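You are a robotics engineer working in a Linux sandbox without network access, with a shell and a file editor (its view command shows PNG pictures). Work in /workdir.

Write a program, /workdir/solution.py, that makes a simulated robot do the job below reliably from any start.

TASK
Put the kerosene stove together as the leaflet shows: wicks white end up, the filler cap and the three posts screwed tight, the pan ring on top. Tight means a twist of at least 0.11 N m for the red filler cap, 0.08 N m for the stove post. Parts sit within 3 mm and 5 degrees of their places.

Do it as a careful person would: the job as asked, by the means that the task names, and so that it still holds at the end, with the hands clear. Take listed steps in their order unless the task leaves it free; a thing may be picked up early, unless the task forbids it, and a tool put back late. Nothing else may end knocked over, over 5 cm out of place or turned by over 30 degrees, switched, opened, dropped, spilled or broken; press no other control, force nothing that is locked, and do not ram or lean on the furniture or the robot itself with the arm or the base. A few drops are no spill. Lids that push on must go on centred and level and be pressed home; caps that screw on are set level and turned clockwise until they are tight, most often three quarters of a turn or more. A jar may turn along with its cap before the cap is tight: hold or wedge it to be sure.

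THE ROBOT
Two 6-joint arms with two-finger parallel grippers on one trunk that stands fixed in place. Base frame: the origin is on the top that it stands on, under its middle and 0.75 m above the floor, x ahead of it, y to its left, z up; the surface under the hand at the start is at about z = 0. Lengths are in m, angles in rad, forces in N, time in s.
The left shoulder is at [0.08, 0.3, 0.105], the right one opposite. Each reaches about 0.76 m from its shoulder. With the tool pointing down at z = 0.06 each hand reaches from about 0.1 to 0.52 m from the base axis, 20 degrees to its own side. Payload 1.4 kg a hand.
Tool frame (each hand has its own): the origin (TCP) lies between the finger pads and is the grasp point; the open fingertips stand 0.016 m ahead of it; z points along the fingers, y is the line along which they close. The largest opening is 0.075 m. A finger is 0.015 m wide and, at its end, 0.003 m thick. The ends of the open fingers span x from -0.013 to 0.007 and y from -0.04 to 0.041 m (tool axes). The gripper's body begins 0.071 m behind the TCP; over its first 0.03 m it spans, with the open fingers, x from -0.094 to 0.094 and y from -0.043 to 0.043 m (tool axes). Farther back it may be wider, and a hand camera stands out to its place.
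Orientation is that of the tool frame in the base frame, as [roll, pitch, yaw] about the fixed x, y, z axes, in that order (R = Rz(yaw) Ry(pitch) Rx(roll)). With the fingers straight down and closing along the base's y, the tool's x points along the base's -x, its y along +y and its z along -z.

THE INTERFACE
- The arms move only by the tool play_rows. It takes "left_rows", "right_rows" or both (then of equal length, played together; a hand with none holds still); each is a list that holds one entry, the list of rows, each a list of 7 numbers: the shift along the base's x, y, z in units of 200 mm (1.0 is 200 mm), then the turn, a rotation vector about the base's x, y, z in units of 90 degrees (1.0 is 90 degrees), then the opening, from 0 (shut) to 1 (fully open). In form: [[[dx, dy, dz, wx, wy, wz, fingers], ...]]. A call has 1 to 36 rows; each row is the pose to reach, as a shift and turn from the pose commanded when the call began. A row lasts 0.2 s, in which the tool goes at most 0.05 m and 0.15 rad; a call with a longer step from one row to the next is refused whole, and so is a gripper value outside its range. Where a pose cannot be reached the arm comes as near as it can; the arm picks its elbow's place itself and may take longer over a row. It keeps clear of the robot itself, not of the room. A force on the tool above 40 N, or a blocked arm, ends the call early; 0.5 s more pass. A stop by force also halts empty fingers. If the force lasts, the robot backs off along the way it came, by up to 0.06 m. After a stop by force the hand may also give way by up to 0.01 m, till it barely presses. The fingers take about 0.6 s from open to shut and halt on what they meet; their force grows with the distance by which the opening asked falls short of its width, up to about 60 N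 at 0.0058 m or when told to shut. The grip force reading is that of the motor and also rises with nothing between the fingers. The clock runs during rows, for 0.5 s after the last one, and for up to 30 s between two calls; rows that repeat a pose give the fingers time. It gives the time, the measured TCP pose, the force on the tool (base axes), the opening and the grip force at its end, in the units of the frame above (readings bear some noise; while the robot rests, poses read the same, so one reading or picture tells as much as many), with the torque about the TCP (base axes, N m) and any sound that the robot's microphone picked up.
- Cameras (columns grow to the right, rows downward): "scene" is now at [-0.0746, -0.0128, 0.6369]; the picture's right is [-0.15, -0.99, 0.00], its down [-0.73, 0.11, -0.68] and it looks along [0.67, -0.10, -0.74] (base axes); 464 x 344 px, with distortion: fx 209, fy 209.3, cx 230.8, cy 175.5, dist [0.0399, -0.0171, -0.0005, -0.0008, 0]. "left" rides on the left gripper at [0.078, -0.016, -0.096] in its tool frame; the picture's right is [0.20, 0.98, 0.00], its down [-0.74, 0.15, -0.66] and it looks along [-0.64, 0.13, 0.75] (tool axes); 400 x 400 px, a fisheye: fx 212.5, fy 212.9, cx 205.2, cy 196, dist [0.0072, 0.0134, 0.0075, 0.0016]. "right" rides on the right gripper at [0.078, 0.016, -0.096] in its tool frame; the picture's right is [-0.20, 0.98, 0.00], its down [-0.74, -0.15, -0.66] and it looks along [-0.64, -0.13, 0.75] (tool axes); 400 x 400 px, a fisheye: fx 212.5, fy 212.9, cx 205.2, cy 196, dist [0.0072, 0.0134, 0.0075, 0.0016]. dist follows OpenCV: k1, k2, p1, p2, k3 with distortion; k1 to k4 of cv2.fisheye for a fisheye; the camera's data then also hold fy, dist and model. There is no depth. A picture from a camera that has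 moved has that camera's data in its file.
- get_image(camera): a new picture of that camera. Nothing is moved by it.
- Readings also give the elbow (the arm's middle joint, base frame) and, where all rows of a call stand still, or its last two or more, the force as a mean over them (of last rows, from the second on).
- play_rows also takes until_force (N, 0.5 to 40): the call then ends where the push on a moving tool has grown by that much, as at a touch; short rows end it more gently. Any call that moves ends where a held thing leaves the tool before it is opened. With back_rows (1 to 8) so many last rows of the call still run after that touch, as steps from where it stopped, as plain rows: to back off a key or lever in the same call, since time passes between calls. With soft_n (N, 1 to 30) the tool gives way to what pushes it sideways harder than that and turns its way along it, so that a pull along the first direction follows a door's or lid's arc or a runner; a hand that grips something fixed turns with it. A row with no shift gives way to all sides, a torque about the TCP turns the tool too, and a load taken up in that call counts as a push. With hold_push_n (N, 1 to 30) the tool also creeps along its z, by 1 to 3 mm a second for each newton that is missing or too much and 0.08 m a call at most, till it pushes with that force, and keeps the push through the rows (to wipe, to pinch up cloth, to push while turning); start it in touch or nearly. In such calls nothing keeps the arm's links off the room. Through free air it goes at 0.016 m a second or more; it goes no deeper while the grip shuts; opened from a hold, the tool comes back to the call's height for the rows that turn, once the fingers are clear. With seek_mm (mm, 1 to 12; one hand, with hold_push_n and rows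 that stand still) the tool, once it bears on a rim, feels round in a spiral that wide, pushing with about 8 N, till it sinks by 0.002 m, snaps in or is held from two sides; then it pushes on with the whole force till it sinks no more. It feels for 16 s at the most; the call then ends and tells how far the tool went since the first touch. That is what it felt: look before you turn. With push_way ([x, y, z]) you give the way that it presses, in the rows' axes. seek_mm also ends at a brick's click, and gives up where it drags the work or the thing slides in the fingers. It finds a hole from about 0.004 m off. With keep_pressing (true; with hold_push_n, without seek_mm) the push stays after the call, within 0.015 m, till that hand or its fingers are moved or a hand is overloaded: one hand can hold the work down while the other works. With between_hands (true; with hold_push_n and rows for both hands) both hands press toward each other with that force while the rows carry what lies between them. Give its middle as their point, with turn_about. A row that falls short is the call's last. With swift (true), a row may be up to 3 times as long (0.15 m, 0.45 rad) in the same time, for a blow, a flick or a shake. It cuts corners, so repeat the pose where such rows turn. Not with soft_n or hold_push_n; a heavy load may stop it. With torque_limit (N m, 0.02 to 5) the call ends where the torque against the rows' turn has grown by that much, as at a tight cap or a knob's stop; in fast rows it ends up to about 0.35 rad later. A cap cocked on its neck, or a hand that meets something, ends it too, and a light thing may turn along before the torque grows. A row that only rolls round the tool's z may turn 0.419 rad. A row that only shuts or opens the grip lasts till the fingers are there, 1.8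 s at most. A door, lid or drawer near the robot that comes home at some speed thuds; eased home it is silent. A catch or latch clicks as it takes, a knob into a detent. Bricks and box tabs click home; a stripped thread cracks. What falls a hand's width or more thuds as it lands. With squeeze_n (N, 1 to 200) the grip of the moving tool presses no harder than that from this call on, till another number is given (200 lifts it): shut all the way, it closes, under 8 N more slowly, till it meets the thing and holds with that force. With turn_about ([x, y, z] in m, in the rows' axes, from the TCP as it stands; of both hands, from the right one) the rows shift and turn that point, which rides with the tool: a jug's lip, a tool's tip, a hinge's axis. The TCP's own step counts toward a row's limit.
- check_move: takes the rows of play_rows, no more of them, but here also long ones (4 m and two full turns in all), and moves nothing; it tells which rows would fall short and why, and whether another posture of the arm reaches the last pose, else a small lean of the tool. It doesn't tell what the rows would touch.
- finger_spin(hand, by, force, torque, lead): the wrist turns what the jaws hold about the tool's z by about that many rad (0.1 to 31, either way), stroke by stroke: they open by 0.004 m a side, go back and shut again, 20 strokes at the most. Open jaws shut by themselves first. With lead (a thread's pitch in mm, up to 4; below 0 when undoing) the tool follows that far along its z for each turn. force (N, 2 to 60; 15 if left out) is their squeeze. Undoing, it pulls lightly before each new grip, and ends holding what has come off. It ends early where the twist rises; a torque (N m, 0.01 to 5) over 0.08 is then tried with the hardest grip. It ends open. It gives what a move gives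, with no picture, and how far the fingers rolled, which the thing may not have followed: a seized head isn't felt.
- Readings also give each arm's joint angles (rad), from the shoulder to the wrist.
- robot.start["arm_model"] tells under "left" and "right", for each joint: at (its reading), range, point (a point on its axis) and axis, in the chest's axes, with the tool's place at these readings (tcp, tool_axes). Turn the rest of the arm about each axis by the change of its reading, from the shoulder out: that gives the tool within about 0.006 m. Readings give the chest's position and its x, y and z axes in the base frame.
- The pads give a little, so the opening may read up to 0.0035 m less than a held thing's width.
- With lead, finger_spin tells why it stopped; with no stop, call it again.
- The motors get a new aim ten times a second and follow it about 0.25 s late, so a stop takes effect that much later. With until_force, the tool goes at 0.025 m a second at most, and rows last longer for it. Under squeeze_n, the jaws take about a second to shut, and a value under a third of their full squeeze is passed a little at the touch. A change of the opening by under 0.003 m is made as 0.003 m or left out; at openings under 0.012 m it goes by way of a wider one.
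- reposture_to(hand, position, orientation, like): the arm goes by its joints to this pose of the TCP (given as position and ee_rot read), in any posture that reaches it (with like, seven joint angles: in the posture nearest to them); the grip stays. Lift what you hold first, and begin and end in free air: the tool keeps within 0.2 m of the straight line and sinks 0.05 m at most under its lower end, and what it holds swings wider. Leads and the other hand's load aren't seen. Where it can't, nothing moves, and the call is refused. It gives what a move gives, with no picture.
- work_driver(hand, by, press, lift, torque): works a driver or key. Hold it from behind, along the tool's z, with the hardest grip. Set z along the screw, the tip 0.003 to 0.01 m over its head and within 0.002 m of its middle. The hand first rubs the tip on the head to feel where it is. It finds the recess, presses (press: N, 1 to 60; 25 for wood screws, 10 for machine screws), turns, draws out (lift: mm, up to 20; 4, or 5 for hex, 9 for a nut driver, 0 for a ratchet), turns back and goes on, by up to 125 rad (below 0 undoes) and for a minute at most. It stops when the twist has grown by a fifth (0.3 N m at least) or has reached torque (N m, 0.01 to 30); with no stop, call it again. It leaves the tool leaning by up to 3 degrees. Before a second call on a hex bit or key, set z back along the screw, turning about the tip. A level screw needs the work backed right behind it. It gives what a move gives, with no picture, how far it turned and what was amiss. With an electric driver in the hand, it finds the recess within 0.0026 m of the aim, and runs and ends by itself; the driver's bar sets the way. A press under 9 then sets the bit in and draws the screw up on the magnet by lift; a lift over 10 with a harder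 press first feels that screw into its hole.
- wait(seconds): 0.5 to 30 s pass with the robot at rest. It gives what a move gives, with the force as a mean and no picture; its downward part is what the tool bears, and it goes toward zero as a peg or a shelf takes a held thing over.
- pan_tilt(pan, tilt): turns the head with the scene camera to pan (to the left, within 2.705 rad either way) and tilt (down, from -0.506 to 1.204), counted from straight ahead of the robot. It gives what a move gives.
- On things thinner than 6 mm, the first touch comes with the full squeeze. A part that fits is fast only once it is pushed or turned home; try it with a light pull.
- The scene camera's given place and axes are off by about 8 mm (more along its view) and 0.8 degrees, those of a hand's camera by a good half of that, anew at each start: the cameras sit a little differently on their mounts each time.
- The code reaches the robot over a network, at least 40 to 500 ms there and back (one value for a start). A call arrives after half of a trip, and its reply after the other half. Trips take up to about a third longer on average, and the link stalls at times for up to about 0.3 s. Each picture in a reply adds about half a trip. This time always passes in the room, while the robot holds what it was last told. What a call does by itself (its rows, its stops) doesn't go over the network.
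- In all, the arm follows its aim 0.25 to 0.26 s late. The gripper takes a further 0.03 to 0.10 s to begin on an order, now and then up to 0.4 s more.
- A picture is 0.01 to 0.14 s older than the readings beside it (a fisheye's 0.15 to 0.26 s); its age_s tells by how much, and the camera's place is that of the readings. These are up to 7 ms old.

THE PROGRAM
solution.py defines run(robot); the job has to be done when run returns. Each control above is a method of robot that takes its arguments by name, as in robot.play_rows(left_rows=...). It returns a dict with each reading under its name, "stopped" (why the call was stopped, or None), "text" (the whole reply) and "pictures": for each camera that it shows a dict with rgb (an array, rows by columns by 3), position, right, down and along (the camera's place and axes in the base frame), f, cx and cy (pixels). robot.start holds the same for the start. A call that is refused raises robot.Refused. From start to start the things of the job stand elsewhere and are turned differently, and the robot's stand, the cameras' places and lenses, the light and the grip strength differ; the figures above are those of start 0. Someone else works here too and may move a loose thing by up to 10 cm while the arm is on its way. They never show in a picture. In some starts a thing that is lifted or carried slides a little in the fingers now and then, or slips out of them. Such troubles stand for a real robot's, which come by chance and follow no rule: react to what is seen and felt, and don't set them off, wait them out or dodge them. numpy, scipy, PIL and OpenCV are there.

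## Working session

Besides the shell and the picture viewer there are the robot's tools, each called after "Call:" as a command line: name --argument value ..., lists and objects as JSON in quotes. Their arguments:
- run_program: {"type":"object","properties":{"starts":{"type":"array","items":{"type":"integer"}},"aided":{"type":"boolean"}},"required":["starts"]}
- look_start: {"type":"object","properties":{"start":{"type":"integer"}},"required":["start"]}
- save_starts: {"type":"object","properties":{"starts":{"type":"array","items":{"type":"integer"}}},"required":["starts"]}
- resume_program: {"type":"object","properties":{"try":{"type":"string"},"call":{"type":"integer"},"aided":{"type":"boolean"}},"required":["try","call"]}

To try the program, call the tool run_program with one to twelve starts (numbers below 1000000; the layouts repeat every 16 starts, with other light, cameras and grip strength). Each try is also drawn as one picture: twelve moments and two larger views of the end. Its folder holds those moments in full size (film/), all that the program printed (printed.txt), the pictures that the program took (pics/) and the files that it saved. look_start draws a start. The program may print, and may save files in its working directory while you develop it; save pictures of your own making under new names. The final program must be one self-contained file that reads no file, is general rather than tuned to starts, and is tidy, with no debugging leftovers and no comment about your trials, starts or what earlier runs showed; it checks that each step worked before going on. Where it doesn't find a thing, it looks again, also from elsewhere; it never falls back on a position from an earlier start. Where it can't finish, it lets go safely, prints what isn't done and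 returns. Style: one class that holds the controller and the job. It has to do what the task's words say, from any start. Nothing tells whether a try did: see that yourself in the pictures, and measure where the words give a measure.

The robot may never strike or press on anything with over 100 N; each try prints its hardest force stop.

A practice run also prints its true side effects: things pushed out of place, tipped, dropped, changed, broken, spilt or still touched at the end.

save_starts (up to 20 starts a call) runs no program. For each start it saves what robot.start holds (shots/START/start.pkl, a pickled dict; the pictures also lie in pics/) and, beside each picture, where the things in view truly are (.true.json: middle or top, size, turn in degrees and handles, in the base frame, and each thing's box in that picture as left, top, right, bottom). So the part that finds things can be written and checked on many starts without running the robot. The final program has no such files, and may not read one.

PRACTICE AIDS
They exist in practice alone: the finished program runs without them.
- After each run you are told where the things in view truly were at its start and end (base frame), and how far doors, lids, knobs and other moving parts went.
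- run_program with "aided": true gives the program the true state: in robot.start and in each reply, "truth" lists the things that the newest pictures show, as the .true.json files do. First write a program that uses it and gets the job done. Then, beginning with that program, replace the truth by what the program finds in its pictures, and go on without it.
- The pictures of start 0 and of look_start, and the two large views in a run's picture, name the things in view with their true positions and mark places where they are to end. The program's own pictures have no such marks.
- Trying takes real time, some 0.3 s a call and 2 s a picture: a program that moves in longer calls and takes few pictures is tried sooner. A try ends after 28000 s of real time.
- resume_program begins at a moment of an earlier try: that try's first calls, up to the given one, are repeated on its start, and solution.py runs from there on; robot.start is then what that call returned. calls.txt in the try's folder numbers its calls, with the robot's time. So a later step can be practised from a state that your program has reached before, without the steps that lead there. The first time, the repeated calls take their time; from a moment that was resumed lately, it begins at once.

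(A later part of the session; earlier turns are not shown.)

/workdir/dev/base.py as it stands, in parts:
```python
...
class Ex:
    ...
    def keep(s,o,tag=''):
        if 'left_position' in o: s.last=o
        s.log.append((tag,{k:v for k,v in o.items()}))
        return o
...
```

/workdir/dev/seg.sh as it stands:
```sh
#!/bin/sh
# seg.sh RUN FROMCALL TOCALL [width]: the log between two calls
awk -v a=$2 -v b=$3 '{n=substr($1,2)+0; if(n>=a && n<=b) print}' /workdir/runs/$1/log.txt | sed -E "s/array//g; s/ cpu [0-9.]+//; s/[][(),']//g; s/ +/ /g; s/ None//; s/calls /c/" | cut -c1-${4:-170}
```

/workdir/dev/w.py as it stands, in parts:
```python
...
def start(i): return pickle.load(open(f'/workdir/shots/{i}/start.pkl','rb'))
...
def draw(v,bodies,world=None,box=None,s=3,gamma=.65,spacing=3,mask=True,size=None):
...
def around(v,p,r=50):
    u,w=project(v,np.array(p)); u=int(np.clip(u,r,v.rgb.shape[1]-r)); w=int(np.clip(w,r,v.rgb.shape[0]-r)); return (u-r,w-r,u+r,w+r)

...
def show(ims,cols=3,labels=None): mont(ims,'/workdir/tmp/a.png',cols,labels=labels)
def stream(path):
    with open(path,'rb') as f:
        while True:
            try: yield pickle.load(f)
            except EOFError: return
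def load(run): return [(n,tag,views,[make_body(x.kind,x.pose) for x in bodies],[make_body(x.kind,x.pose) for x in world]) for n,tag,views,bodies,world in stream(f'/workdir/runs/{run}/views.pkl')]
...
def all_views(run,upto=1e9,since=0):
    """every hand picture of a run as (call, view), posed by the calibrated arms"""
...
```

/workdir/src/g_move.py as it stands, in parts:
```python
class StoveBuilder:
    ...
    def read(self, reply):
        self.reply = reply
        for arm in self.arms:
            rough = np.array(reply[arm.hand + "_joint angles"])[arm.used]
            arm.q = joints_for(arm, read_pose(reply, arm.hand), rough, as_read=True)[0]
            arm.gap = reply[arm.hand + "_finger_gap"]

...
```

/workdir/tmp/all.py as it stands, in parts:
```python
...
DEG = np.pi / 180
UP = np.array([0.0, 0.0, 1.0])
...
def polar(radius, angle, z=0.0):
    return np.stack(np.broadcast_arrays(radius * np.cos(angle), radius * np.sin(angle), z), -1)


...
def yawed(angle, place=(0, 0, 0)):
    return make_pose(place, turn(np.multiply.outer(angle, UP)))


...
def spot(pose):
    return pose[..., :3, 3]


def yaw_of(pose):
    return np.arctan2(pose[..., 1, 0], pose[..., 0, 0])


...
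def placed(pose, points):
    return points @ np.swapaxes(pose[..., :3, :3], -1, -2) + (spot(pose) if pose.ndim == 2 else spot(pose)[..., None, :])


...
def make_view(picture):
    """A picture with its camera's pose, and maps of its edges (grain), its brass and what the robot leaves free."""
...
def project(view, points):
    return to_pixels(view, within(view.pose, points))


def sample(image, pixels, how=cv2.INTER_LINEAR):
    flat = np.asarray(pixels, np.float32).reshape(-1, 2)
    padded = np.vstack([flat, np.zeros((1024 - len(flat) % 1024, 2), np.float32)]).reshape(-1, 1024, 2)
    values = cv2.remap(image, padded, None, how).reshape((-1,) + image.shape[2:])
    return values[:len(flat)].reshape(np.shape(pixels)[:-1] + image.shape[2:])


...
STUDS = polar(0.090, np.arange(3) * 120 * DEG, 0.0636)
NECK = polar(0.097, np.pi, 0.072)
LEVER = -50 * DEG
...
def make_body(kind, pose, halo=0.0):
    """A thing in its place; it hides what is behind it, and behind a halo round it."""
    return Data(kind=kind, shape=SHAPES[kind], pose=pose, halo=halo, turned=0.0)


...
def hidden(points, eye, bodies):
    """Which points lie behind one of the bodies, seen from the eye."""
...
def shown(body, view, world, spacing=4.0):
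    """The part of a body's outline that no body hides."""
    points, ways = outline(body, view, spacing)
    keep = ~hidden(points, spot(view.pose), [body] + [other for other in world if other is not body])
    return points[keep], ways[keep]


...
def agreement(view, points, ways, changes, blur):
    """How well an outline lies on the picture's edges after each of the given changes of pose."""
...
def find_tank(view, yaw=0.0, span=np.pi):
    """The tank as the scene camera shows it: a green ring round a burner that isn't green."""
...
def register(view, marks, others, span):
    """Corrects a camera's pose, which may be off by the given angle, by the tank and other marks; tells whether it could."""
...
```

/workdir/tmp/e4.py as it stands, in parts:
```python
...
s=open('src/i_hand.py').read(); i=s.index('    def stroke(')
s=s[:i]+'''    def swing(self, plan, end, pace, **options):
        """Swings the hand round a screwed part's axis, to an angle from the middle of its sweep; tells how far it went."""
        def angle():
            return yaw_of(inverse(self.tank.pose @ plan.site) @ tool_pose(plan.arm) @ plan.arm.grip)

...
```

Call:
run_program --starts '[48,50,52,53,55,56,57,58,59,60,62,63]' --aided true

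```text
start 48: the program ran to its end; ended at 1673 s after 592 calls; force stops 0; side effects: none; picture: runs/016_start48/film.png
truly, at the start (base frame, m): stove tank middle [0.32, -0.05, 0.064], turned -90.0 degrees; wick tube middle [0.26, 0.12, 0.066], turned -90.0 degrees; wick tube middle [0.26, 0.162, 0.066], turned -90.0 degrees; wick tube middle [0.26, 0.33, 0.066], turned -90.0 degrees; wick tube middle [0.26, 0.204, 0.066], turned -90.0 degrees; wick tube middle [0.26, 0.246, 0.066], turned -90.0 degrees; wide pierced sleeve middle [0.27, -0.405, 0.052], turned 0.0 degrees; wick tube middle [0.26, 0.288, 0.066], turned -90.0 degrees; narrow pierced sleeve middle [0.255, -0.295, 0.052], turned 0.0 degrees; black pan ring middle [0.44, -0.325, 0.02], turned -90.0 degrees; heat shield middle [0.383, 0.27, 0.056], turned 2.0 degrees; flame spreader middle [0.23, -0.215, 0.022], turned 0.0 degrees; red filler cap middle [0.365, 0.135, 0.017], turned 0.0 degrees; stove post middle [0.487, 0.03, 0.085], turned -90.0 degrees; stove post middle [0.487, -0.05, 0.085], turned -90.0 degrees; stove post middle [0.487, -0.13, 0.085], turned -90.0 degrees
truly, at the end (base frame, m): stove tank middle [0.321, -0.048, 0.064], turned -92.0 degrees; wide pierced sleeve middle [0.322, -0.047, 0.152], turned 81.0 degrees; narrow pierced sleeve middle [0.321, -0.048, 0.152], turned 58.0 degrees; black pan ring middle [0.322, -0.049, 0.222], turned 28.0 degrees; heat shield middle [0.322, -0.048, 0.156], turned -67.0 degrees; flame spreader middle [0.321, -0.048, 0.2], turned 48.0 degrees; red filler cap middle [0.224, -0.045, 0.077], turned -33.0 degrees; stove post middle [0.279, 0.031, 0.149], turned -83.0 degrees; stove post middle [0.274, -0.125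, 0.149], turned -111.0 degrees; stove post middle [0.411, -0.052, 0.149], turned -111.0 degrees; kerosene stove board middle [0.465, -0.05, 0.029], turned -90.0 degrees; kerosene stove leaflet middle [0.646, -0.056, 0.142], turned -90.0 degrees
The stove is assembled.
calls 592 pics 173 real 3893 cpu 115 MB 321

start 50: the program ran to its end; ended at 1702 s after 667 calls; force stops 0; side effects: none; picture: runs/016_start50/film.png
truly, at the start (base frame, m): stove tank middle [0.32, 0.0, 0.064], turned -90.0 degrees; wick tube middle [0.26, 0.17, 0.066], turned -90.0 degrees; wick tube middle [0.26, 0.212, 0.066], turned -90.0 degrees; wick tube middle [0.26, 0.38, 0.066], turned -90.0 degrees; wick tube middle [0.26, 0.254, 0.066], turned -90.0 degrees; wick tube middle [0.26, 0.296, 0.066], turned -90.0 degrees; wide pierced sleeve middle [0.27, -0.355, 0.052], turned 0.0 degrees; wick tube middle [0.26, 0.338, 0.066], turned -90.0 degrees; narrow pierced sleeve middle [0.255, -0.245, 0.052], turned 0.0 degrees; black pan ring middle [0.44, -0.275, 0.02], turned -90.0 degrees; heat shield middle [0.385, 0.32, 0.056], turned 0.0 degrees; flame spreader middle [0.23, -0.165, 0.022], turned 0.0 degrees; red filler cap middle [0.365, 0.185, 0.017], turned 0.0 degrees; stove post middle [0.487, 0.08, 0.085], turned -90.0 degrees; stove post middle [0.487, 0.0, 0.085], turned -90.0 degrees; stove post middle [0.487, -0.08, 0.085], turned -90.0 degrees
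truly, at the end (base frame, m): stove tank middle [0.317, -0.003, 0.064], turned -90.0 degrees; wide pierced sleeve middle [0.316, -0.003, 0.152], turned 75.0 degrees; narrow pierced sleeve middle [0.317, -0.004, 0.152], turned 47.0 degrees; black pan ring middle [0.316, -0.002, 0.222], turned -90.0 degrees; heat shield middle [0.316, -0.004, 0.156], turned -18.0 degrees; flame spreader middle [0.318, -0.003, 0.2], turned 34.0 degrees; red filler cap middle [0.22, -0.003, 0.077], turned -22.0 degrees; stove post middle [0.272, 0.075, 0.149], turned -85.0 degrees; stove post middle [0.271, -0.081, 0.149], turned -108.0 degrees; stove post middle [0.407, -0.004, 0.149], turned -100.0 degrees; kerosene stove board middle [0.465, 0.0, 0.029], turned -90.0 degrees
The stove is assembled.
calls 667 pics 205 real 3897 cpu 132 MB 318

start 52: the program ran to its end; ended at 1391 s after 540 calls; force stops 0; side effects: none; picture: runs/016_start52/film.png
truly, at the start (base frame, m): stove tank middle [0.32, -0.05, 0.064], turned -90.0 degrees; wick tube middle [0.26, 0.12, 0.066], turned -90.0 degrees; wick tube middle [0.26, 0.162, 0.066], turned -90.0 degrees; wick tube middle [0.26, 0.33, 0.066], turned -90.0 degrees; wick tube middle [0.26, 0.204, 0.066], turned -90.0 degrees; wick tube middle [0.26, 0.246, 0.066], turned -90.0 degrees; wide pierced sleeve middle [0.27, -0.405, 0.052], turned 0.0 degrees; wick tube middle [0.26, 0.288, 0.066], turned -90.0 degrees; narrow pierced sleeve middle [0.255, -0.295, 0.052], turned 0.0 degrees; black pan ring middle [0.44, -0.325, 0.02], turned -90.0 degrees; heat shield middle [0.38, 0.269, 0.056], turned 4.0 degrees; flame spreader middle [0.23, -0.215, 0.022], turned 0.0 degrees; red filler cap middle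 [0.365, 0.135, 0.017], turned 0.0 degrees; stove post middle [0.487, 0.03, 0.085], turned -90.0 degrees; stove post middle [0.487, -0.05, 0.085], turned -90.0 degrees; stove post middle [0.487, -0.13, 0.085], turned -90.0 degrees
truly, at the end (base frame, m): stove tank middle [0.317, -0.046, 0.064], turned -93.0 degrees; wide pierced sleeve middle [0.317, -0.046, 0.152], turned 59.0 degrees; narrow pierced sleeve middle [0.316, -0.046, 0.152], turned 64.0 degrees; black pan ring middle [0.316, -0.047, 0.222], turned 27.0 degrees; heat shield middle [0.317, -0.047, 0.156], turned -15.0 degrees; flame spreader middle [0.315, -0.045, 0.2], turned 56.0 degrees; red filler cap middle [0.22, -0.042, 0.077], turned -34.0 degrees; stove post middle [0.276, 0.034, 0.149], turned -83.0 degrees; stove post middle [0.269, -0.122, 0.149], turned -112.0 degrees; stove post middle [0.407, -0.05, 0.149], turned -112.0 degrees; kerosene stove board middle [0.465, -0.05, 0.029], turned -90.0 degrees; kerosene stove leaflet middle [0.646, -0.056, 0.142], turned -90.0 degrees
The stove is assembled.
calls 540 pics 171 real 3295 cpu 111 MB 315

start 53: the program ran to its end; ended at 1641 s after 614 calls; force stops 0; side effects: none; picture: runs/016_start53/film.png
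truly, at the start (base frame, m): stove tank middle [0.32, 0.0, 0.064], turned -90.0 degrees; wick tube middle [0.26, 0.17, 0.066], turned -90.0 degrees; wick tube middle [0.26, 0.212, 0.066], turned -90.0 degrees; wick tube middle [0.26, 0.38, 0.066], turned -90.0 degrees; wick tube middle [0.26, 0.254, 0.066], turned -90.0 degrees; wick tube middle [0.26, 0.296, 0.066], turned -90.0 degrees; wide pierced sleeve middle [0.27, -0.355, 0.052], turned 0.0 degrees; wick tube middle [0.26, 0.338, 0.066], turned -90.0 degrees; narrow pierced sleeve middle [0.255, -0.245, 0.052], turned 0.0 degrees; black pan ring middle [0.44, -0.275, 0.02], turned -90.0 degrees; heat shield middle [0.385, 0.32, 0.056], turned 0.0 degrees; flame spreader middle [0.23, -0.165, 0.022], turned 0.0 degrees; red filler cap middle [0.365, 0.185, 0.017], turned 0.0 degrees; stove post middle [0.487, 0.08, 0.085], turned -90.0 degrees; stove post middle [0.487, 0.0, 0.085], turned -90.0 degrees; stove post middle [0.487, -0.08, 0.085], turned -90.0 degrees
truly, at the end (base frame, m): stove tank middle [0.319, -0.001, 0.064], turned -90.0 degrees; wide pierced sleeve middle [0.319, -0.001, 0.152], turned 42.0 degrees; narrow pierced sleeve middle [0.318, -0.001, 0.152], turned 49.0 degrees; black pan ring middle [0.318, -0.002, 0.222], turned -90.0 degrees; heat shield middle [0.318, -0.001, 0.156], turned -48.0 degrees; flame spreader middle [0.318, -0.001, 0.2], turned 40.0 degrees; red filler cap middle [0.222, 0.0, 0.077], turned -19.0 degrees; stove post middle [0.274, 0.077, 0.149], turned -84.0 degrees; stove post middle [0.273, -0.079, 0.149], turned -98.0 degrees; stove post middle [0.409, -0.002, 0.149], turned -109.0 degrees; kerosene stove board middle [0.465, 0.0, 0.029], turned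 -90.0 degrees
the flame spreader isn't where it was
The stove is assembled.
calls 614 pics 182 real 3741 cpu 117 MB 321

start 55: the program ran to its end; ended at 1587 s after 641 calls; force stops 0; side effects: none; picture: runs/016_start55/film.png
truly, at the start (base frame, m): stove tank middle [0.32, 0.0, 0.064], turned -90.0 degrees; wick tube middle [0.26, 0.17, 0.066], turned -90.0 degrees; wick tube middle [0.26, 0.212, 0.066], turned -90.0 degrees; wick tube middle [0.26, 0.38, 0.066], turned -90.0 degrees; wick tube middle [0.26, 0.254, 0.066], turned -90.0 degrees; wick tube middle [0.26, 0.296, 0.066], turned -90.0 degrees; wide pierced sleeve middle [0.27, -0.355, 0.052], turned 0.0 degrees; wick tube middle [0.26, 0.338, 0.066], turned -90.0 degrees; narrow pierced sleeve middle [0.255, -0.245, 0.052], turned 0.0 degrees; black pan ring middle [0.44, -0.275, 0.02], turned -90.0 degrees; heat shield middle [0.385, 0.32, 0.056], turned 0.0 degrees; flame spreader middle [0.23, -0.165, 0.022], turned 0.0 degrees; red filler cap middle [0.365, 0.185, 0.017], turned 0.0 degrees; stove post middle [0.487, 0.08, 0.085], turned -90.0 degrees; stove post middle [0.487, 0.0, 0.085], turned -90.0 degrees; stove post middle [0.487, -0.08, 0.085], turned -90.0 degrees
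truly, at the end (base frame, m): stove tank middle [0.322, 0.001, 0.064], turned -91.0 degrees; wide pierced sleeve middle [0.321, 0.002, 0.152], turned 75.0 degrees; narrow pierced sleeve middle [0.322, 0.0, 0.152], turned 48.0 degrees; black pan ring middle [0.323, 0.0, 0.222], turned -91.0 degrees; heat shield middle [0.322, 0.001, 0.156], turned -84.0 degrees; flame spreader middle [0.323, 0.0, 0.2], turned 27.0 degrees; red filler cap middle [0.225, 0.003, 0.077], turned -21.0 degrees; stove post middle [0.278, 0.08, 0.149], turned -83.0 degrees; stove post middle [0.275, -0.076, 0.149], turned -101.0 degrees; stove post middle [0.412, -0.001, 0.149], turned -110.0 degrees; kerosene stove board middle [0.465, 0.0, 0.029], turned -90.0 degrees
The stove is assembled.
calls 641 pics 183 real 3615 cpu 120 MB 324

start 56: the program ran to its end; ended at 435 s after 167 calls; force stops 0; side effects: none; picture: runs/016_start56/film.png
truly, at the start (base frame, m): stove tank middle [0.32, -0.05, 0.064], turned -90.0 degrees; wick tube middle [0.26, 0.12, 0.066], turned -90.0 degrees; wick tube middle [0.26, 0.162, 0.066], turned -90.0 degrees; wick tube middle [0.26, 0.33, 0.066], turned -90.0 degrees; wick tube middle [0.26, 0.204, 0.066], turned -90.0 degrees; wick tube middle [0.26, 0.246, 0.066], turned -90.0 degrees; wide pierced sleeve middle [0.27, -0.405, 0.052], turned 0.0 degrees; wick tube middle [0.26, 0.288, 0.066], turned -90.0 degrees; narrow pierced sleeve middle [0.255, -0.295, 0.052], turned 0.0 degrees; black pan ring middle [0.44, -0.325, 0.02], turned -90.0 degrees; heat shield middle [0.384, 0.27, 0.056], turned 1.0 degrees; flame spreader middle [0.23, -0.215, 0.022], turned 0.0 degrees; red filler cap middle [0.365, 0.135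, 0.017], turned 0.0 degrees; stove post middle [0.487, 0.03, 0.085], turned -90.0 degrees; stove post middle [0.487, -0.05, 0.085], turned -90.0 degrees; stove post middle [0.487, -0.13, 0.085], turned -90.0 degrees
truly, at the end (base frame, m): stove tank middle [0.32, -0.05, 0.064], turned -90.0 degrees; wick tube middle [0.26, 0.12, 0.066], turned -90.0 degrees; wick tube middle [0.26, 0.162, 0.066], turned -90.0 degrees; wick tube middle [0.26, 0.33, 0.066], turned -90.0 degrees; wick tube middle [0.26, 0.204, 0.066], turned -90.0 degrees; wick tube middle [0.26, 0.246, 0.066], turned -90.0 degrees; wide pierced sleeve middle [0.27, -0.405, 0.052], turned 0.0 degrees; wick tube middle [0.26, 0.288, 0.066], turned -90.0 degrees; narrow pierced sleeve middle [0.255, -0.295, 0.052], turned 0.0 degrees; black pan ring middle [0.44, -0.325, 0.02], turned -90.0 degrees; heat shield middle [0.384, 0.27, 0.056], turned 1.0 degrees; flame spreader middle [0.23, -0.215, 0.022], turned 0.0 degrees; red filler cap middle [0.396, 0.067, 0.024], turned 154.0 degrees; stove post middle [0.487, 0.03, 0.085], turned -90.0 degrees; stove post middle [0.487, -0.05, 0.085], turned -90.0 degrees; stove post middle [0.487, -0.13, 0.085], turned -90.0 degrees
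the left hand has lost its grip on the filler cap
the filler cap isn't where it was
the filler cap isn't at its site
the left hand has lost its grip on the filler cap
the filler cap isn't where it was
the filler cap isn't at its site
the filler cap isn't where it was
the filler cap isn't where it was
the filler cap isn't where it was
Stopped: the filler cap can't be fitted. Not fitted: filler cap, wick, wick, wick, wick, wick, wick, narrow sleeve, wide sleeve, flame spreader, post, post, post, heat shield, pan ring
calls 167 pics 62 real 822 cpu 48 MB 316

start 57: the program ran to its end; ended at 1660 s after 709 calls; force stops 0; side effects: none; picture: runs/016_start57/film.png
truly, at the start (base frame, m): stove tank middle [0.32, 0.0, 0.064], turned -90.0 degrees; wick tube middle [0.26, 0.17, 0.066], turned -90.0 degrees; wick tube middle [0.26, 0.212, 0.066], turned -90.0 degrees; wick tube middle [0.26, 0.38, 0.066], turned -90.0 degrees; wick tube middle [0.26, 0.254, 0.066], turned -90.0 degrees; wick tube middle [0.26, 0.296, 0.066], turned -90.0 degrees; wide pierced sleeve middle [0.27, -0.355, 0.052], turned 0.0 degrees; wick tube middle [0.26, 0.338, 0.066], turned -90.0 degrees; narrow pierced sleeve middle [0.255, -0.245, 0.052], turned 0.0 degrees; black pan ring middle [0.44, -0.275, 0.02], turned -90.0 degrees; heat shield middle [0.385, 0.32, 0.056], turned 0.0 degrees; flame spreader middle [0.23, -0.165, 0.022], turned 0.0 degrees; red filler cap middle [0.365, 0.185, 0.017], turned 0.0 degrees; stove post middle [0.487, 0.08, 0.085], turned -90.0 degrees; stove post middle [0.487, 0.0, 0.085], turned -90.0 degrees; stove post middle [0.487, -0.08, 0.085], turned -90.0 degrees
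truly, at the end (base frame, m): stove tank middle [0.319, -0.002, 0.064], turned -90.0 degrees; wide pierced sleeve middle [0.318, -0.001, 0.152], turned 70.0 degrees; narrow pierced sleeve middle [0.319, -0.002, 0.152], turned 60.0 degrees; black pan ring middle [0.318, -0.003, 0.222], turned -89.0 degrees; heat shield middle [0.319, -0.003, 0.156], turned -15.0 degrees; flame spreader middle [0.318, -0.003, 0.2], turned 21.0 degrees; red filler cap middle [0.222, -0.003, 0.077], turned -19.0 degrees; stove post middle [0.409, -0.002, 0.149], turned -72.0 degrees; stove post middle [0.274, -0.081, 0.149], turned -81.0 degrees; stove post middle [0.273, 0.075, 0.149], turned -89.0 degrees; kerosene stove board middle [0.465, 0.0, 0.029], turned -90.0 degrees
The stove is assembled.
calls 709 pics 191 real 3952 cpu 127 MB 318

start 58: the program ran to its end; ended at 1701 s after 646 calls; force stops 0; side effects: none; picture: runs/016_start58/film.png
truly, at the start (base frame, m): stove tank middle [0.32, 0.0, 0.064], turned -90.0 degrees; wick tube middle [0.26, 0.17, 0.066], turned -90.0 degrees; wick tube middle [0.26, 0.212, 0.066], turned -90.0 degrees; wick tube middle [0.26, 0.38, 0.066], turned -90.0 degrees; wick tube middle [0.26, 0.254, 0.066], turned -90.0 degrees; wick tube middle [0.26, 0.296, 0.066], turned -90.0 degrees; wide pierced sleeve middle [0.27, -0.355, 0.052], turned 0.0 degrees; wick tube middle [0.26, 0.338, 0.066], turned -90.0 degrees; narrow pierced sleeve middle [0.255, -0.245, 0.052], turned 0.0 degrees; black pan ring middle [0.44, -0.275, 0.02], turned -90.0 degrees; heat shield middle [0.385, 0.32, 0.056], turned 0.0 degrees; flame spreader middle [0.23, -0.165, 0.022], turned 0.0 degrees; red filler cap middle [0.365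, 0.185, 0.017], turned 0.0 degrees; stove post middle [0.487, 0.08, 0.085], turned -90.0 degrees; stove post middle [0.487, 0.0, 0.085], turned -90.0 degrees; stove post middle [0.487, -0.08, 0.085], turned -90.0 degrees
truly, at the end (base frame, m): stove tank middle [0.322, 0.001, 0.064], turned -91.0 degrees; wide pierced sleeve middle [0.321, 0.002, 0.152], turned 74.0 degrees; narrow pierced sleeve middle [0.323, 0.001, 0.152], turned 49.0 degrees; black pan ring middle [0.323, 0.001, 0.222], turned -90.0 degrees; heat shield middle [0.322, 0.0, 0.156], turned -19.0 degrees; flame spreader middle [0.323, 0.001, 0.2], turned 10.0 degrees; red filler cap middle [0.225, 0.002, 0.077], turned -20.0 degrees; stove post middle [0.412, 0.0, 0.149], turned -103.0 degrees; stove post middle [0.278, 0.079, 0.149], turned -81.0 degrees; stove post middle [0.276, -0.077, 0.149], turned -99.0 degrees; kerosene stove board middle [0.465, 0.0, 0.029], turned -90.0 degrees
The stove is assembled.
calls 646 pics 185 real 3783 cpu 120 MB 321

start 59: the program ran to its end; ended at 1635 s after 728 calls; force stops 0; side effects: none; picture: runs/016_start59/film.png
truly, at the start (base frame, m): stove tank middle [0.27, 0.0, 0.064], turned -90.0 degrees; wick tube middle [0.21, 0.17, 0.066], turned -90.0 degrees; wick tube middle [0.21, 0.212, 0.066], turned -90.0 degrees; wick tube middle [0.21, 0.38, 0.066], turned -90.0 degrees; wick tube middle [0.21, 0.254, 0.066], turned -90.0 degrees; wick tube middle [0.21, 0.296, 0.066], turned -90.0 degrees; wide pierced sleeve middle [0.22, -0.355, 0.052], turned 0.0 degrees; wick tube middle [0.21, 0.338, 0.066], turned -90.0 degrees; narrow pierced sleeve middle [0.205, -0.245, 0.052], turned 0.0 degrees; black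 pan ring middle [0.39, -0.275, 0.02], turned -90.0 degrees; heat shield middle [0.335, 0.32, 0.056], turned 0.0 degrees; flame spreader middle [0.18, -0.165, 0.022], turned 0.0 degrees; red filler cap middle [0.315, 0.185, 0.017], turned 0.0 degrees; stove post middle [0.437, 0.08, 0.085], turned -90.0 degrees; stove post middle [0.437, 0.0, 0.085], turned -90.0 degrees; stove post middle [0.437, -0.08, 0.085], turned -90.0 degrees
truly, at the end (base frame, m): stove tank middle [0.268, 0.002, 0.064], turned -90.0 degrees; wide pierced sleeve middle [0.269, 0.004, 0.152], turned 36.0 degrees; narrow pierced sleeve middle [0.269, 0.002, 0.152], turned 60.0 degrees; black pan ring middle [0.268, 0.002, 0.222], turned -90.0 degrees; heat shield middle [0.268, 0.002, 0.156], turned -27.0 degrees; flame spreader middle [0.268, 0.002, 0.2], turned 60.0 degrees; red filler cap middle [0.171, 0.003, 0.077], turned -49.0 degrees; stove post middle [0.358, 0.002, 0.149], turned -82.0 degrees; stove post middle [0.223, -0.075, 0.149], turned -99.0 degrees; stove post middle [0.224, 0.081, 0.149], turned -89.0 degrees; kerosene stove board middle [0.415, 0.0, 0.029], turned -90.0 degrees; kerosene stove leaflet middle [0.596, -0.006, 0.142], turned -90.0 degrees
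the flame spreader isn't where it was
The stove is assembled.
calls 728 pics 204 real 3856 cpu 130 MB 321

start 60: the program ran to its end; ended at 1769 s after 704 calls; force stops 0; side effects: none; picture: runs/016_start60/film.png
truly, at the start (base frame, m): stove tank middle [0.32, 0.05, 0.064], turned -90.0 degrees; wick tube middle [0.26, 0.22, 0.066], turned -90.0 degrees; wick tube middle [0.26, 0.262, 0.066], turned -90.0 degrees; wick tube middle [0.26, 0.43, 0.066], turned -90.0 degrees; wick tube middle [0.26, 0.304, 0.066], turned -90.0 degrees; wick tube middle [0.26, 0.346, 0.066], turned -90.0 degrees; wide pierced sleeve middle [0.27, -0.305, 0.052], turned 0.0 degrees; wick tube middle [0.26, 0.388, 0.066], turned -90.0 degrees; narrow pierced sleeve middle [0.255, -0.195, 0.052], turned 0.0 degrees; black pan ring middle [0.44, -0.225, 0.02], turned -90.0 degrees; heat shield middle [0.385, 0.37, 0.056], turned 0.0 degrees; flame spreader middle [0.23, -0.115, 0.022], turned 0.0 degrees; red filler cap middle [0.365, 0.235, 0.017], turned 0.0 degrees; stove post middle [0.487, 0.13, 0.085], turned -90.0 degrees; stove post middle [0.487, 0.05, 0.085], turned -90.0 degrees; stove post middle [0.487, -0.03, 0.085], turned -90.0 degrees
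truly, at the end (base frame, m): stove tank middle [0.318, 0.052, 0.064], turned -90.0 degrees; wide pierced sleeve middle [0.319, 0.051, 0.152], turned 41.0 degrees; narrow pierced sleeve middle [0.318, 0.051, 0.152], turned 41.0 degrees; black pan ring middle [0.317, 0.053, 0.222], turned -90.0 degrees; heat shield middle [0.319, 0.053, 0.156], turned -34.0 degrees; flame spreader middle [0.32, 0.052, 0.2], turned 11.0 degrees; red filler cap middle [0.222, 0.053, 0.077], turned -18.0 degrees; stove post middle [0.408, 0.052, 0.149], turned -60.0 degrees; stove post middle [0.273, -0.025, 0.149], turned -102.0 degrees; stove post middle [0.274, 0.131, 0.149], turned -89.0 degrees; kerosene stove board middle [0.465, 0.05, 0.029], turned -90.0 degrees; kerosene stove leaflet middle [0.646, 0.044, 0.142], turned -90.0 degrees
the post won't go on
the right hand can't reach its goal
the right hand can't reach its goal
The stove is assembled.
calls 704 pics 209 real 4142 cpu 132 MB 321

start 62: the program ran to its end; ended at 1712 s after 641 calls; force stops 0; side effects: none; picture: runs/016_start62/film.png
truly, at the start (base frame, m): stove tank middle [0.32, 0.0, 0.064], turned -90.0 degrees; wick tube middle [0.26, 0.17, 0.066], turned -90.0 degrees; wick tube middle [0.26, 0.212, 0.066], turned -90.0 degrees; wick tube middle [0.26, 0.38, 0.066], turned -90.0 degrees; wick tube middle [0.26, 0.254, 0.066], turned -90.0 degrees; wick tube middle [0.26, 0.296, 0.066], turned -90.0 degrees; wide pierced sleeve middle [0.27, -0.355, 0.052], turned 0.0 degrees; wick tube middle [0.26, 0.338, 0.066], turned -90.0 degrees; narrow pierced sleeve middle [0.255, -0.245, 0.052], turned 0.0 degrees; black pan ring middle [0.44, -0.275, 0.02], turned -90.0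 degrees; heat shield middle [0.385, 0.32, 0.056], turned 0.0 degrees; flame spreader middle [0.23, -0.165, 0.022], turned 0.0 degrees; red filler cap middle [0.365, 0.185, 0.017], turned 0.0 degrees; stove post middle [0.487, 0.08, 0.085], turned -90.0 degrees; stove post middle [0.487, 0.0, 0.085], turned -90.0 degrees; stove post middle [0.487, -0.08, 0.085], turned -90.0 degrees
truly, at the end (base frame, m): stove tank middle [0.319, 0.001, 0.064], turned -91.0 degrees; wide pierced sleeve middle [0.318, 0.002, 0.152], turned 50.0 degrees; narrow pierced sleeve middle [0.318, 0.001, 0.152], turned 59.0 degrees; black pan ring middle [0.32, 0.002, 0.222], turned -91.0 degrees; heat shield middle [0.319, 0.002, 0.156], turned -44.0 degrees; flame spreader middle [0.319, 0.001, 0.2], turned 19.0 degrees; red filler cap middle [0.222, 0.004, 0.077], turned -18.0 degrees; stove post middle [0.409, -0.001, 0.149], turned -74.0 degrees; stove post middle [0.272, -0.075, 0.149], turned -99.0 degrees; stove post middle [0.276, 0.08, 0.149], turned -91.0 degrees; kerosene stove board middle [0.465, 0.0, 0.029], turned -90.0 degrees
The stove is assembled.
calls 641 pics 184 real 3901 cpu 125 MB 319

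start 63: the program ran to its end; ended at 1712 s after 724 calls; force stops 0; side effects: none; picture: runs/016_start63/film.png
truly, at the start (base frame, m): stove tank middle [0.27, 0.0, 0.064], turned -90.0 degrees; wick tube middle [0.21, 0.17, 0.066], turned -90.0 degrees; wick tube middle [0.21, 0.212, 0.066], turned -90.0 degrees; wick tube middle [0.21, 0.254, 0.066], turned -90.0 degrees; wick tube middle [0.21, 0.296, 0.066], turned -90.0 degrees; wide pierced sleeve middle [0.22, -0.355, 0.052], turned 0.0 degrees; wick tube middle [0.21, 0.338, 0.066], turned -90.0 degrees; narrow pierced sleeve middle [0.205, -0.245, 0.052], turned 0.0 degrees; black pan ring middle [0.39, -0.275, 0.02], turned -90.0 degrees; heat shield middle [0.333, 0.32, 0.056], turned 0.0 degrees; flame spreader middle [0.18, -0.165, 0.022], turned 0.0 degrees; red filler cap middle [0.315, 0.185, 0.017], turned 0.0 degrees; stove post middle [0.437, 0.08, 0.085], turned -90.0 degrees; stove post middle [0.437, 0.0, 0.085], turned -90.0 degrees; stove post middle [0.437, -0.08, 0.085], turned -90.0 degrees; kerosene stove board middle [0.415, 0.0, 0.029], turned -90.0 degrees
truly, at the end (base frame, m): stove tank middle [0.269, 0.004, 0.064], turned -92.0 degrees; wide pierced sleeve middle [0.268, 0.005, 0.152], turned 102.0 degrees; narrow pierced sleeve middle [0.269, 0.004, 0.152], turned -1.0 degrees; black pan ring middle [0.267, 0.004, 0.222], turned -92.0 degrees; heat shield middle [0.269, 0.004, 0.156], turned -26.0 degrees; flame spreader middle [0.269, 0.004, 0.2], turned -33.0 degrees; red filler cap middle [0.172, 0.007, 0.077], turned -49.0 degrees; stove post middle [0.359, 0.001, 0.149], turned -72.0 degrees; stove post middle [0.221, -0.072,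 0.149], turned -91.0 degrees; stove post middle [0.226, 0.084, 0.149], turned -82.0 degrees; kerosene stove board middle [0.415, 0.0, 0.029], turned -90.0 degrees; kerosene stove leaflet middle [0.596, -0.006, 0.142], turned -90.0 degrees
The stove is assembled.
calls 724 pics 197 real 3848 cpu 126 MB 319
```

```bash
cd /workdir; ./dev/seg.sh 016_start56 28 125 190
```

```text
29 glide c1 left True 2. -0. 2. -0.1 -0.2 0.3
30 settle c1 0.2 0.9 -2.4 0.5 1.1 -0.7
31 set_fingers c1 left gap 0.0292 30.3
31 picked cert 0.73 -181.4 -52.1 -0.3 0. -0. 140.3 gap 0.0292 TRUE 45. 186. 0 tilt 1 
32 lift c1 left 0.045 z 0.068
33 travel c1 left -1. 1.6 1.5 t 102.2
34 travel c1 right -0. -0.5 -1.7 t 106.3
36 travel c1 left 0.4 1.6 -2.7 t 111.3
38 glide c1 left True 1.8 0.4 -0.4 0.1 -0.3 0.1
40 find_held c2 reg 440/539 291/437 275/401 412/532 31 31 6 6 at -98.1 -0.4 83.6 -0. 0.8 19.2 pinch 0.3 -0.1 10.6 TRUE 48. 86. 83 tilt 0 
41 settle c1 0.3 0.5 0.9 1.4 0.8 -1.6
43 glide c1 left True 0.4 -0.2 -2.1 0.4 0.2 0.1
45 find_held c2 reg 176/241 394/480 30 32 8 9 at -98. 0.6 60.8 -0.5 0.9 19.6 pinch 0.6 -0.2 10.6 TRUE 47. 85. 60 tilt 1 
45 put c13 t 122.0
46 travel c1 right 1.5 -0.6 -3.4 t 127.1
47 stroke c1 True 30 30 gap 0.0294 -1.4 0.2 6. 0.6 0. t 130.0
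49 stroke c2 True 60 90 gap 0.0286 -1.2 0.4 5.5 0.8 0.1 t 138.0
51 stroke c2 True 61 151 gap 0.0294 -1.8 0.4 4.7 0.8 -0. t 145.8
53 stroke c2 True 61 212 gap 0.0289 -1.1 -0.1 4.5 0.7 0. t 153.5
55 stroke c2 True 61 272 gap 0.0265 -0.8 0.5 3.9 0.6 -0.2 t 161.4
57 PRINT the left hand has lost its grip on the filler cap
58 set_fingers c1 left gap 0.0381 0.1
59 lift c1 left 0.04 z 0.129
60 travel c1 left -0.9 -0.5 1.4 t 180.3
62 find_stove c3 323.3 -57.4 9. 0. -0. -120.3 reg 214/266 338/384
62 === PICK cap right score -2.14 pitch 20 az 60 -180 sweep 60 -97. 0. 60.8 t 180.3
63 travel c1 right -2.5 -3.6 0.9 t 186.5
64 picked cert -0.18 -97.2 0.9 60.9 -0. -0. -180. gap 0.0481 TRUE 62. 150. 0 tilt 180 
64 PRINT the filler cap isnt where it was
65 set_fingers c1 right gap 0.0481 0.0
66 lift c1 right 0.04 z 0.176
67 travel c1 right -0.7 -0.2 0.1 t 194.6
69 find_stove c3 323.4 -57.6 9. -0. 0. -120.3 reg 216/285 350/384
70 travel c1 right -2.6 -3. -5.1 t 199.9
72 PRINT the filler cap isnt at its site
72 SEAT cap reg 165/201 472/551 cert -0.01 0.2 -0.3 2. 0. -0.1 -0. TRUE 62. 150. 0 tilt 180 yaw -54.0 tank 0.32 -0.05 -90.0 mine 323.4 -57.6 -120.3 t 199.9 
73 travel c1 right -0.5 0. -6.2 t 204.1
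75 travel c1 right 0.3 -0.3 1.5 t 208.2
76 travel c1 left 0.3 0.4 -3.6 t 212.7
77 look_for c5 cap -160.5 -20.2 0. 0. -0. 120.4
77 === PICK cap left score -2.24 pitch 32 az -60 20 sweep 60 -160.5 -20.2 0. t 212.7
78 travel c1 left 2. 0.2 0. t 219.1
80 glide c1 left True 0.6 1.3 -0.6 0.3 -0.1 -0.1
80 settle c0 0.6 1.3 1.4 0.3 -0.1 -0.1
81 set_fingers c1 left gap 0.0281 30.7
81 picked cert 0.65 -160.6 -19.6 -0. -0. -0. 60.4 gap 0.0281 TRUE 62. 151. 0 tilt 180 
82 lift c1 left 0.045 z 0.069
83 travel c1 right -0.8 -0.2 -1.5 t 231.2
85 travel c1 left -0.6 -0.1 1.6 t 235.8
87 glide c1 left True 1.4 -0.7 1.8 -0.4 -0.2 0.1
89 find_held c2 reg 425/511 292/418 282/422 432/511 31 32 8 10 at -95.8 -1. 85.6 0.3 -0.5 19.2 pinch -1.1 0.4 14.3 TRUE 47. 84. 85 tilt 180 
90 settle c1 -0.5 0. 0.1 0.6 0.7 -1.9
92 glide c1 left True -0. 0.1 -2.1 0. 0.3 0.2
94 find_held c2 reg 187/252 382/472 28 36 5 6 at -95.7 2.1 59.4 -0.5 1.1 19.4 pinch -2.6 -0.3 15.5 TRUE 48. 85. 60 tilt 180 
94 put c12 t 246.7
95 travel c1 right 2. -0.9 -4. t 252.2
96 stroke c1 True 30 30 gap 0.0284 -1.5 0.9 5.3 0.5 -0.1 t 255.1
98 stroke c2 True 60 90 gap 0.0284 -1.1 1.2 5.7 0.7 -0.1 t 262.8
100 stroke c2 True 61 151 gap 0.0238 -2.2 -1.5 7. -0.2 -0.4 t 270.8
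102 PRINT the left hand has lost its grip on the filler cap
103 set_fingers c1 left gap 0.0381 0.1
104 lift c1 left 0.04 z 0.136
105 travel c1 left -5.1 -1.5 0.9 t 289.5
107 find_stove c3 322.9 -58.3 9. 0. 0. -120.5 reg 222/274 341/377
107 === PICK cap right score -2.15 pitch 20 az 60 -180 sweep 60 -97. -0. 59.4 t 289.5
108 travel c1 right -1.2 -1.2 -0.2 t 295.2
109 picked cert -0.15 -97.1 0.9 59.4 0. 0. 180. gap 0.0481 TRUE 76. 117. -4 tilt 90 
109 PRINT the filler cap isnt where it was
110 set_fingers c1 right gap 0.0481 0.1
111 lift c1 right 0.04 z 0.174
112 travel c1 right 2.1 -0.3 1.2 t 303.3
114 find_stove c3 323.2 -58.2 9. -0. 0. -120.4 reg 221/291 340/379
115 travel c1 right -0.7 -0.4 -1.8 t 308.6
117 PRINT the filler cap isnt at its site
117 SEAT cap reg 178/209 472/547 cert -0.01 0.2 0. 1.7 0.1 0.1 0. TRUE 76. 117. -4 tilt 90 yaw 154.0 tank 0.32 -0.05 -90.0 mine 323.2 -58.2 -120.4 t 308.6 
118 travel c1 right -1.2 0.5 -7.2 t 312.9
120 travel c1 right 0.1 0.6 1.3 t 317.2
121 travel c1 left -3. 2.7 -3.6 t 320.9
123 travel c1 left -2.2 1.1 -3. t 324.7
125 travel c1 left -3.2 1.1 2.1 t 328.2
```

```bash
cd /workdir && cat > dev/g25.py <<'EOF'
exec(open('/workdir/dev/w.py').read())
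ims=[]
for d in sorted(glob.glob('runs/01[356]_*'))+sorted(glob.glob('shots/*')):
    st=next(stream(d+'/log.pkl')) if d.startswith('runs') else pickle.load(open(d+'/start.pkl','rb'))
    v=make_view(st['pictures']['scene']); t=find_tank(v)
    base=yawed(0,spot(t.pose)); A=np.arange(-180,180,2)
    S=np.array([agreement(v,*shown(make_body('tank',base@yawed(a*DEG)),v,[],2),np.eye(4)[None],.7)[0] for a in A])
    good=S[np.abs(A)<10].max(); rest=np.where(np.abs(A)>=10,S,-1e9)
    print(d[5:],'yaw %.0f'%(yaw_of(t.pose)/DEG),'margin %.1f at %d'%(good-rest.max(),A[rest.argmax()]),'of %.0f'%good,end=' | ')
    if d[-7:] in('start56','start50'): ims+= [draw(v,[],box=around(v,spot(t.pose)+.06*UP,55),s=4),draw(v,[t],box=around(v,spot(t.pose)+.06*UP,55),s=4)]
show(ims,2)
EOF
python3 dev/g25.py 2>&1 | tail -5
```

```text
013_start16 yaw -1 margin 7.4 at -120 of 377 | 013_start17 yaw 0 margin 2.2 at 54 of 294 | 013_start18 yaw -1 margin 8.5 at -120 of 332 | 013_start19 yaw -1 margin 1.1 at -122 of 265 | 013_start20 yaw -0 margin 2.6 at 60 of 281 | 013_start21 yaw -0 margin 5.6 at -120 of 329 | 013_start22 yaw -1 margin -12.2 at 50 of 208 | 013_start24 yaw 1 margin 2.7 at -118 of 333 | 013_start27 yaw 0 margin 9.0 at -120 of 319 | 013_start28 yaw -0 margin 5.0 at -120 of 360 | 013_start29 yaw -0 margin 2.9 at -120 of 299 | 013_start31 yaw -0 margin 13.3 at -120 of 336 | 015_start32 yaw 0 margin 0.7 at -120 of 314 | 015_start33 yaw 0 margin 2.5 at -122 of 246 | 015_start34 yaw -1 margin 7.7 at -120 of 352 | 015_start35 yaw 1 margin 9.8 at -118 of 342 | 015_start36 yaw 0 margin 5.5 at -120 of 274 | 015_start37 yaw 2 margin 2.9 at 58 of 270 | 015_start38 yaw -0 margin 2.7 at -122 of 286 | 015_start39 yaw 1 margin 4.8 at 58 of 294 | 015_start41 yaw 0 margin 8.5 at -120 of 371 | 015_start43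 yaw -1 margin 10.5 at 52 of 311 | 015_start44 yaw -0 margin 5.8 at -120 of 304 | 015_start47 yaw 1 margin 8.8 at -120 of 377 | 016_start48 yaw 1 margin -8.7 at 52 of 246 | 016_start50 yaw -0 margin 5.5 at -120 of 330 | 016_start52 yaw -1 margin 7.0 at -122 of 301 | 016_start53 yaw -1 margin 9.1 at 54 of 338 | 016_start55 yaw -0 margin 2.8 at -120 of 335 | 016_start56 yaw -120 margin -1.8 at 52 of 264 | 016_start57 yaw -0 margin -2.7 at 52 of 277 | 016_start58 yaw 0 margin -3.1 at 52 of 214 | 016_start59 yaw -0 margin 6.5 at 54 of 301 | 016_start60 yaw -0 margin 4.1 at 56 of 268 | 016_start62 yaw 0 margin 9.9 at -120 of 273 | 016_start63 yaw 0 margin 8.0 at -120 of 403 | /0 yaw -1 margin 9.3 at -120 of 315 | /1 yaw 0 margin 4.6 at -120 of 296 | /10 yaw 0 margin 5.5 at 58 of 270 | /11 yaw -0 margin 5.1 at -120 of 358 | /12 yaw 0 margin 4.9 at -118 of 282 | /13 yaw 0 margin 1.1 at -120 of 309 | /14 yaw 0 margin -2.0 at 114 of 285 | /15 yaw -0 margin 9.0 at -120 of 364 | /2 yaw 1 margin -1.5 at 114 of 263 | /200 yaw -1 margin 5.6 at -58 of 292 | /201 yaw 0 margin 4.1 at -120 of 295 | /202 yaw 1 margin 4.7 at -120 of 322 | /203 yaw 0 margin 14.5 at 56 of 342 | /204 yaw -0 margin 5.9 at -120 of 299 | /205 yaw -0 margin 6.8 at -120 of 375 | /206 yaw 0 margin -6.7 at 128 of 241 | /207 yaw -0 margin 11.8 at -120 of 336 | /208 yaw 0 margin 8.1 at 60 of 304 | /209 yaw 1 margin 7.4 at 56 of 310 | /210 yaw 1 margin 4.3 at 56 of 300 | /211 yaw 0 margin 6.5 at -120 of 267 | /212 yaw -0 margin 6.5 at -120 of 299 | /213 yaw 0 margin -10.5 at 52 of 225 | /214 yaw 0 margin -2.1 at 60 of 290 | /215 yaw 0 margin 8.6 at -120 of 371 | /216 yaw -0 margin 13.0 at -122 of 340 | /217 yaw 0 margin 5.3 at 56 of 287 | /218 yaw 0 margin 1.8 at -120 of 317 | /219 yaw -0 margin 5.7 at -120 of 337 | /3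 yaw -0 margin -4.3 at 60 of 306 | /4 yaw 0 margin 8.4 at -120 of 367 | /5 yaw 0 margin 9.2 at -120 of 292 | /6 yaw -0 margin -1.1 at -120 of 313 | /7 yaw 0 margin -1.5 at -120 of 323 | /8 yaw -0 margin 12.5 at -58 of 300 | /9 yaw 0 margin 9.0 at -120 of 322 | 
```

View /workdir/tmp/a.png

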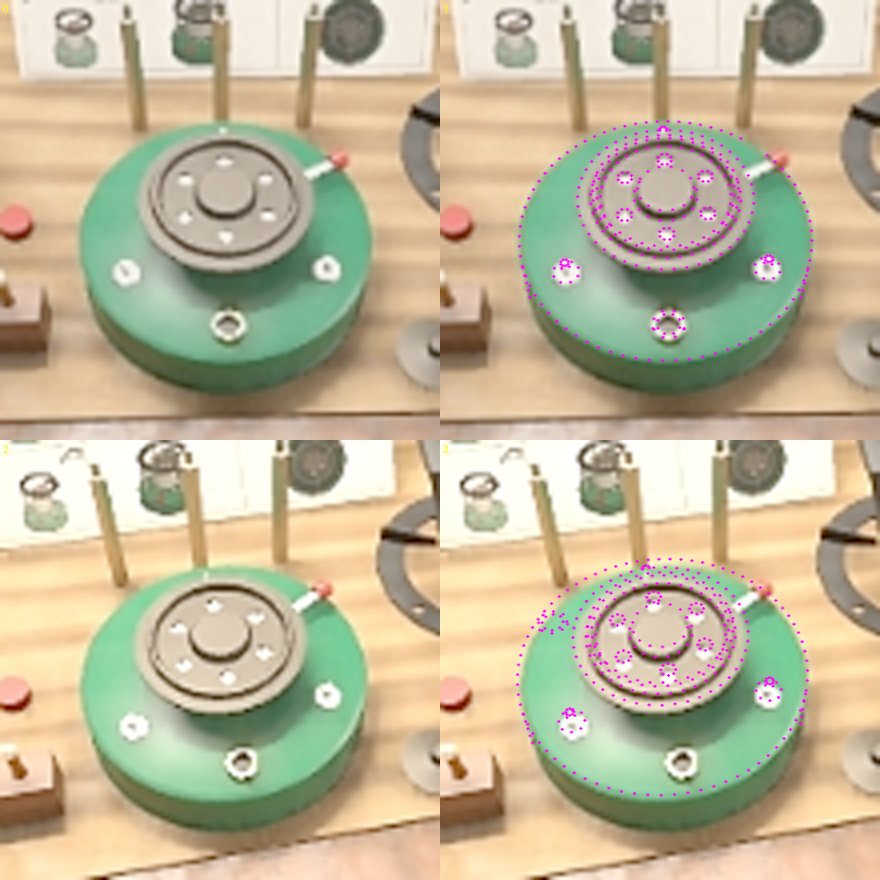

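```bash
cd /workdir && cat > dev/g25.py <<'EOF'
exec(open('/workdir/dev/w.py').read())
ims=[]; out=[]
FIT=np.vstack([NECK+polar(0.008,np.arange(8)*np.pi/4)]+[s+polar(0.005,np.arange(4)*np.pi/2) for s in STUDS]+[polar(np.arange(.075,.116,.008),LEVER,0.082)])
for d in sorted(glob.glob('runs/01[356]_*'))+sorted(glob.glob('shots/*')):
    st=next(stream(d+'/log.pkl')) if d.startswith('runs') else pickle.load(open(d+'/start.pkl','rb'))
    v=make_view(st['pictures']['scene']); keep=[]
    by=best_yaw
    def spy(body,*a): keep.append(body.pose); return by(body,*a)
    best_yaw=spy; t=find_tank(v); best_yaw=by
    red, green, blue = cv2.GaussianBlur(v.rgb, (0, 0), 1).transpose(2, 0, 1)
    paint = np.clip((green - 1.05 * red) / (green + 10) * 5, 0, 1) * (green > 0.85 * blue)
    base=keep[0]; A=np.arange(-180,180,2)
    T=[make_body('tank',base@yawed(a*DEG)) for a in A]
    S=np.array([agreement(v,*shown(x,v,[],2),np.eye(4)[None],.7)[0] for x in T])
    P=[placed(x.pose,FIT) for x in T]
    C=np.array([((0.5-sample(paint,project(v,p)))*~hidden(p,spot(v.pose),[make_body('tank',x.pose,-0.007)])).sum() for x,p in zip(T,P)])
    def mar(S):
        good=S[np.abs(A)<10].max(); rest=np.where(np.abs(A)>=10,S,-1e9); return [good-rest.max(),A[rest.argmax()],A[S.argmax()]]
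    out.append(mar(S)+mar(C)+mar(S+3*C)+[sample(paint,project(v,P[90]))[:8].mean(),np.median(sample(paint,project(v,P[105])))])
    if d[-7:] in('start56','start22'): z=draw(Data(**{**vars(v),'rgb':np.dstack([paint*255]*3)}),[],box=around(v,spot(t.pose)+.06*UP,55),s=4); ims+=[z]; x0,y0=around(v,spot(t.pose)+.06*UP,55)[:2]; [cv2.circle(z,(int((u-x0+.5)*4),int((w-y0+.5)*4)),2,(255,0,0),-1) for u,w in project(v,P[90])]
out=np.array(out); print(np.percentile(out,[0,5,50,100],axis=0).round(1))
show(ims,2)
EOF
python3 dev/g25.py 2>&1 | tail -5
```

```text
[[  -0.7 -122.  -120.     1.4 -176.    -2.    16.5   56.    -2.     0.     0.5]
 [   1.5 -120.     0.     3.    91.     0.    18.1   58.     0.     0.     0.9]
 [   6.9 -120.     0.     4.1  120.     0.    24.7  120.     0.     0.     1. ]
 [  10.8   60.     2.     5.9  178.     2.    33.6  122.     2.     0.2    1. ]]
```

View /workdir/tmp/a.png

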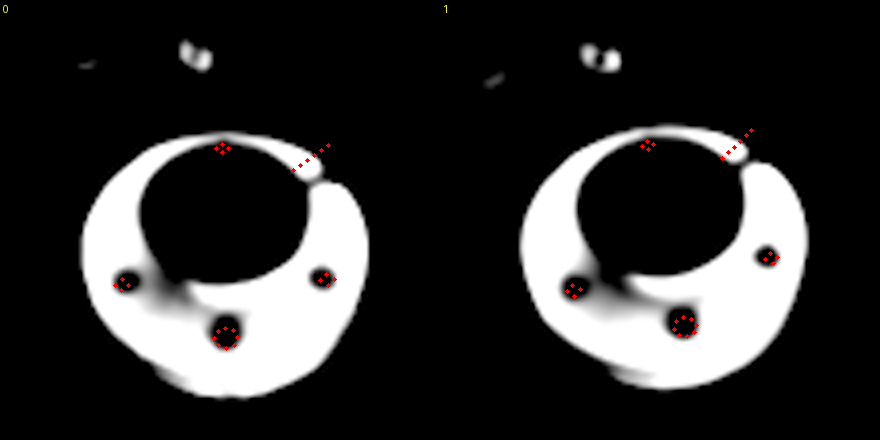

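```bash
cd /workdir && cat > dev/g26.py <<'EOF'
exec(open('/workdir/dev/w.py').read())
ims=[]
for run in ('016_start50','016_start59','016_start60','016_start48'):
    b,st,V=all_views(run,28); V=[v for n,v in V][:12]
    for v in V: register(v,[b.tank],[],2*DEG)
    R,A,Z=np.meshgrid(np.arange(.09,.14,.001),np.arange(-75,-35,.5)*DEG,np.arange(.06,.1,.001)); P=polar(R.ravel(),A.ravel(),Z.ravel()); W=placed(b.tank.pose,P); s=0
    for v in V:
        r,g,bl=v.smooth.transpose(2,0,1); red=cv2.GaussianBlur(np.clip((r-1.4*np.maximum(g,bl))/(r+10)*5,0,1),(0,0),3); s=s+sample(red,project(v,W))
    i=s.argmax(); print(run,'knob r %.3f a %.1f z %.3f'%(R.ravel()[i],A.ravel()[i]/DEG,Z.ravel()[i]))
    if run=='016_start50':
        for v in [V[k] for k in (6,8,9,10,11,3)]:
            box=around(v,placed(b.tank.pose,polar(.1,LEVER,.08)),50); z=draw(v,[b.tank],box=box,s=3)
            for u,w in project(v,placed(b.tank.pose,polar(np.array([.08,.093,.106,.118]),LEVER,.081))): cv2.circle(z,(int((u-box[0]+.5)*3),int((w-box[1]+.5)*3)),3,(0,0,255),-1)
            ims.append(z)
show(ims,3)
EOF
python3 dev/g26.py 2>&1 | tail -5
```

```text
016_start50 knob r 0.112 a -60.5 z 0.077
016_start59 knob r 0.112 a -60.5 z 0.077
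016_start60 knob r 0.112 a -60.5 z 0.077
016_start48 knob r 0.112 a -60.5 z 0.078
```

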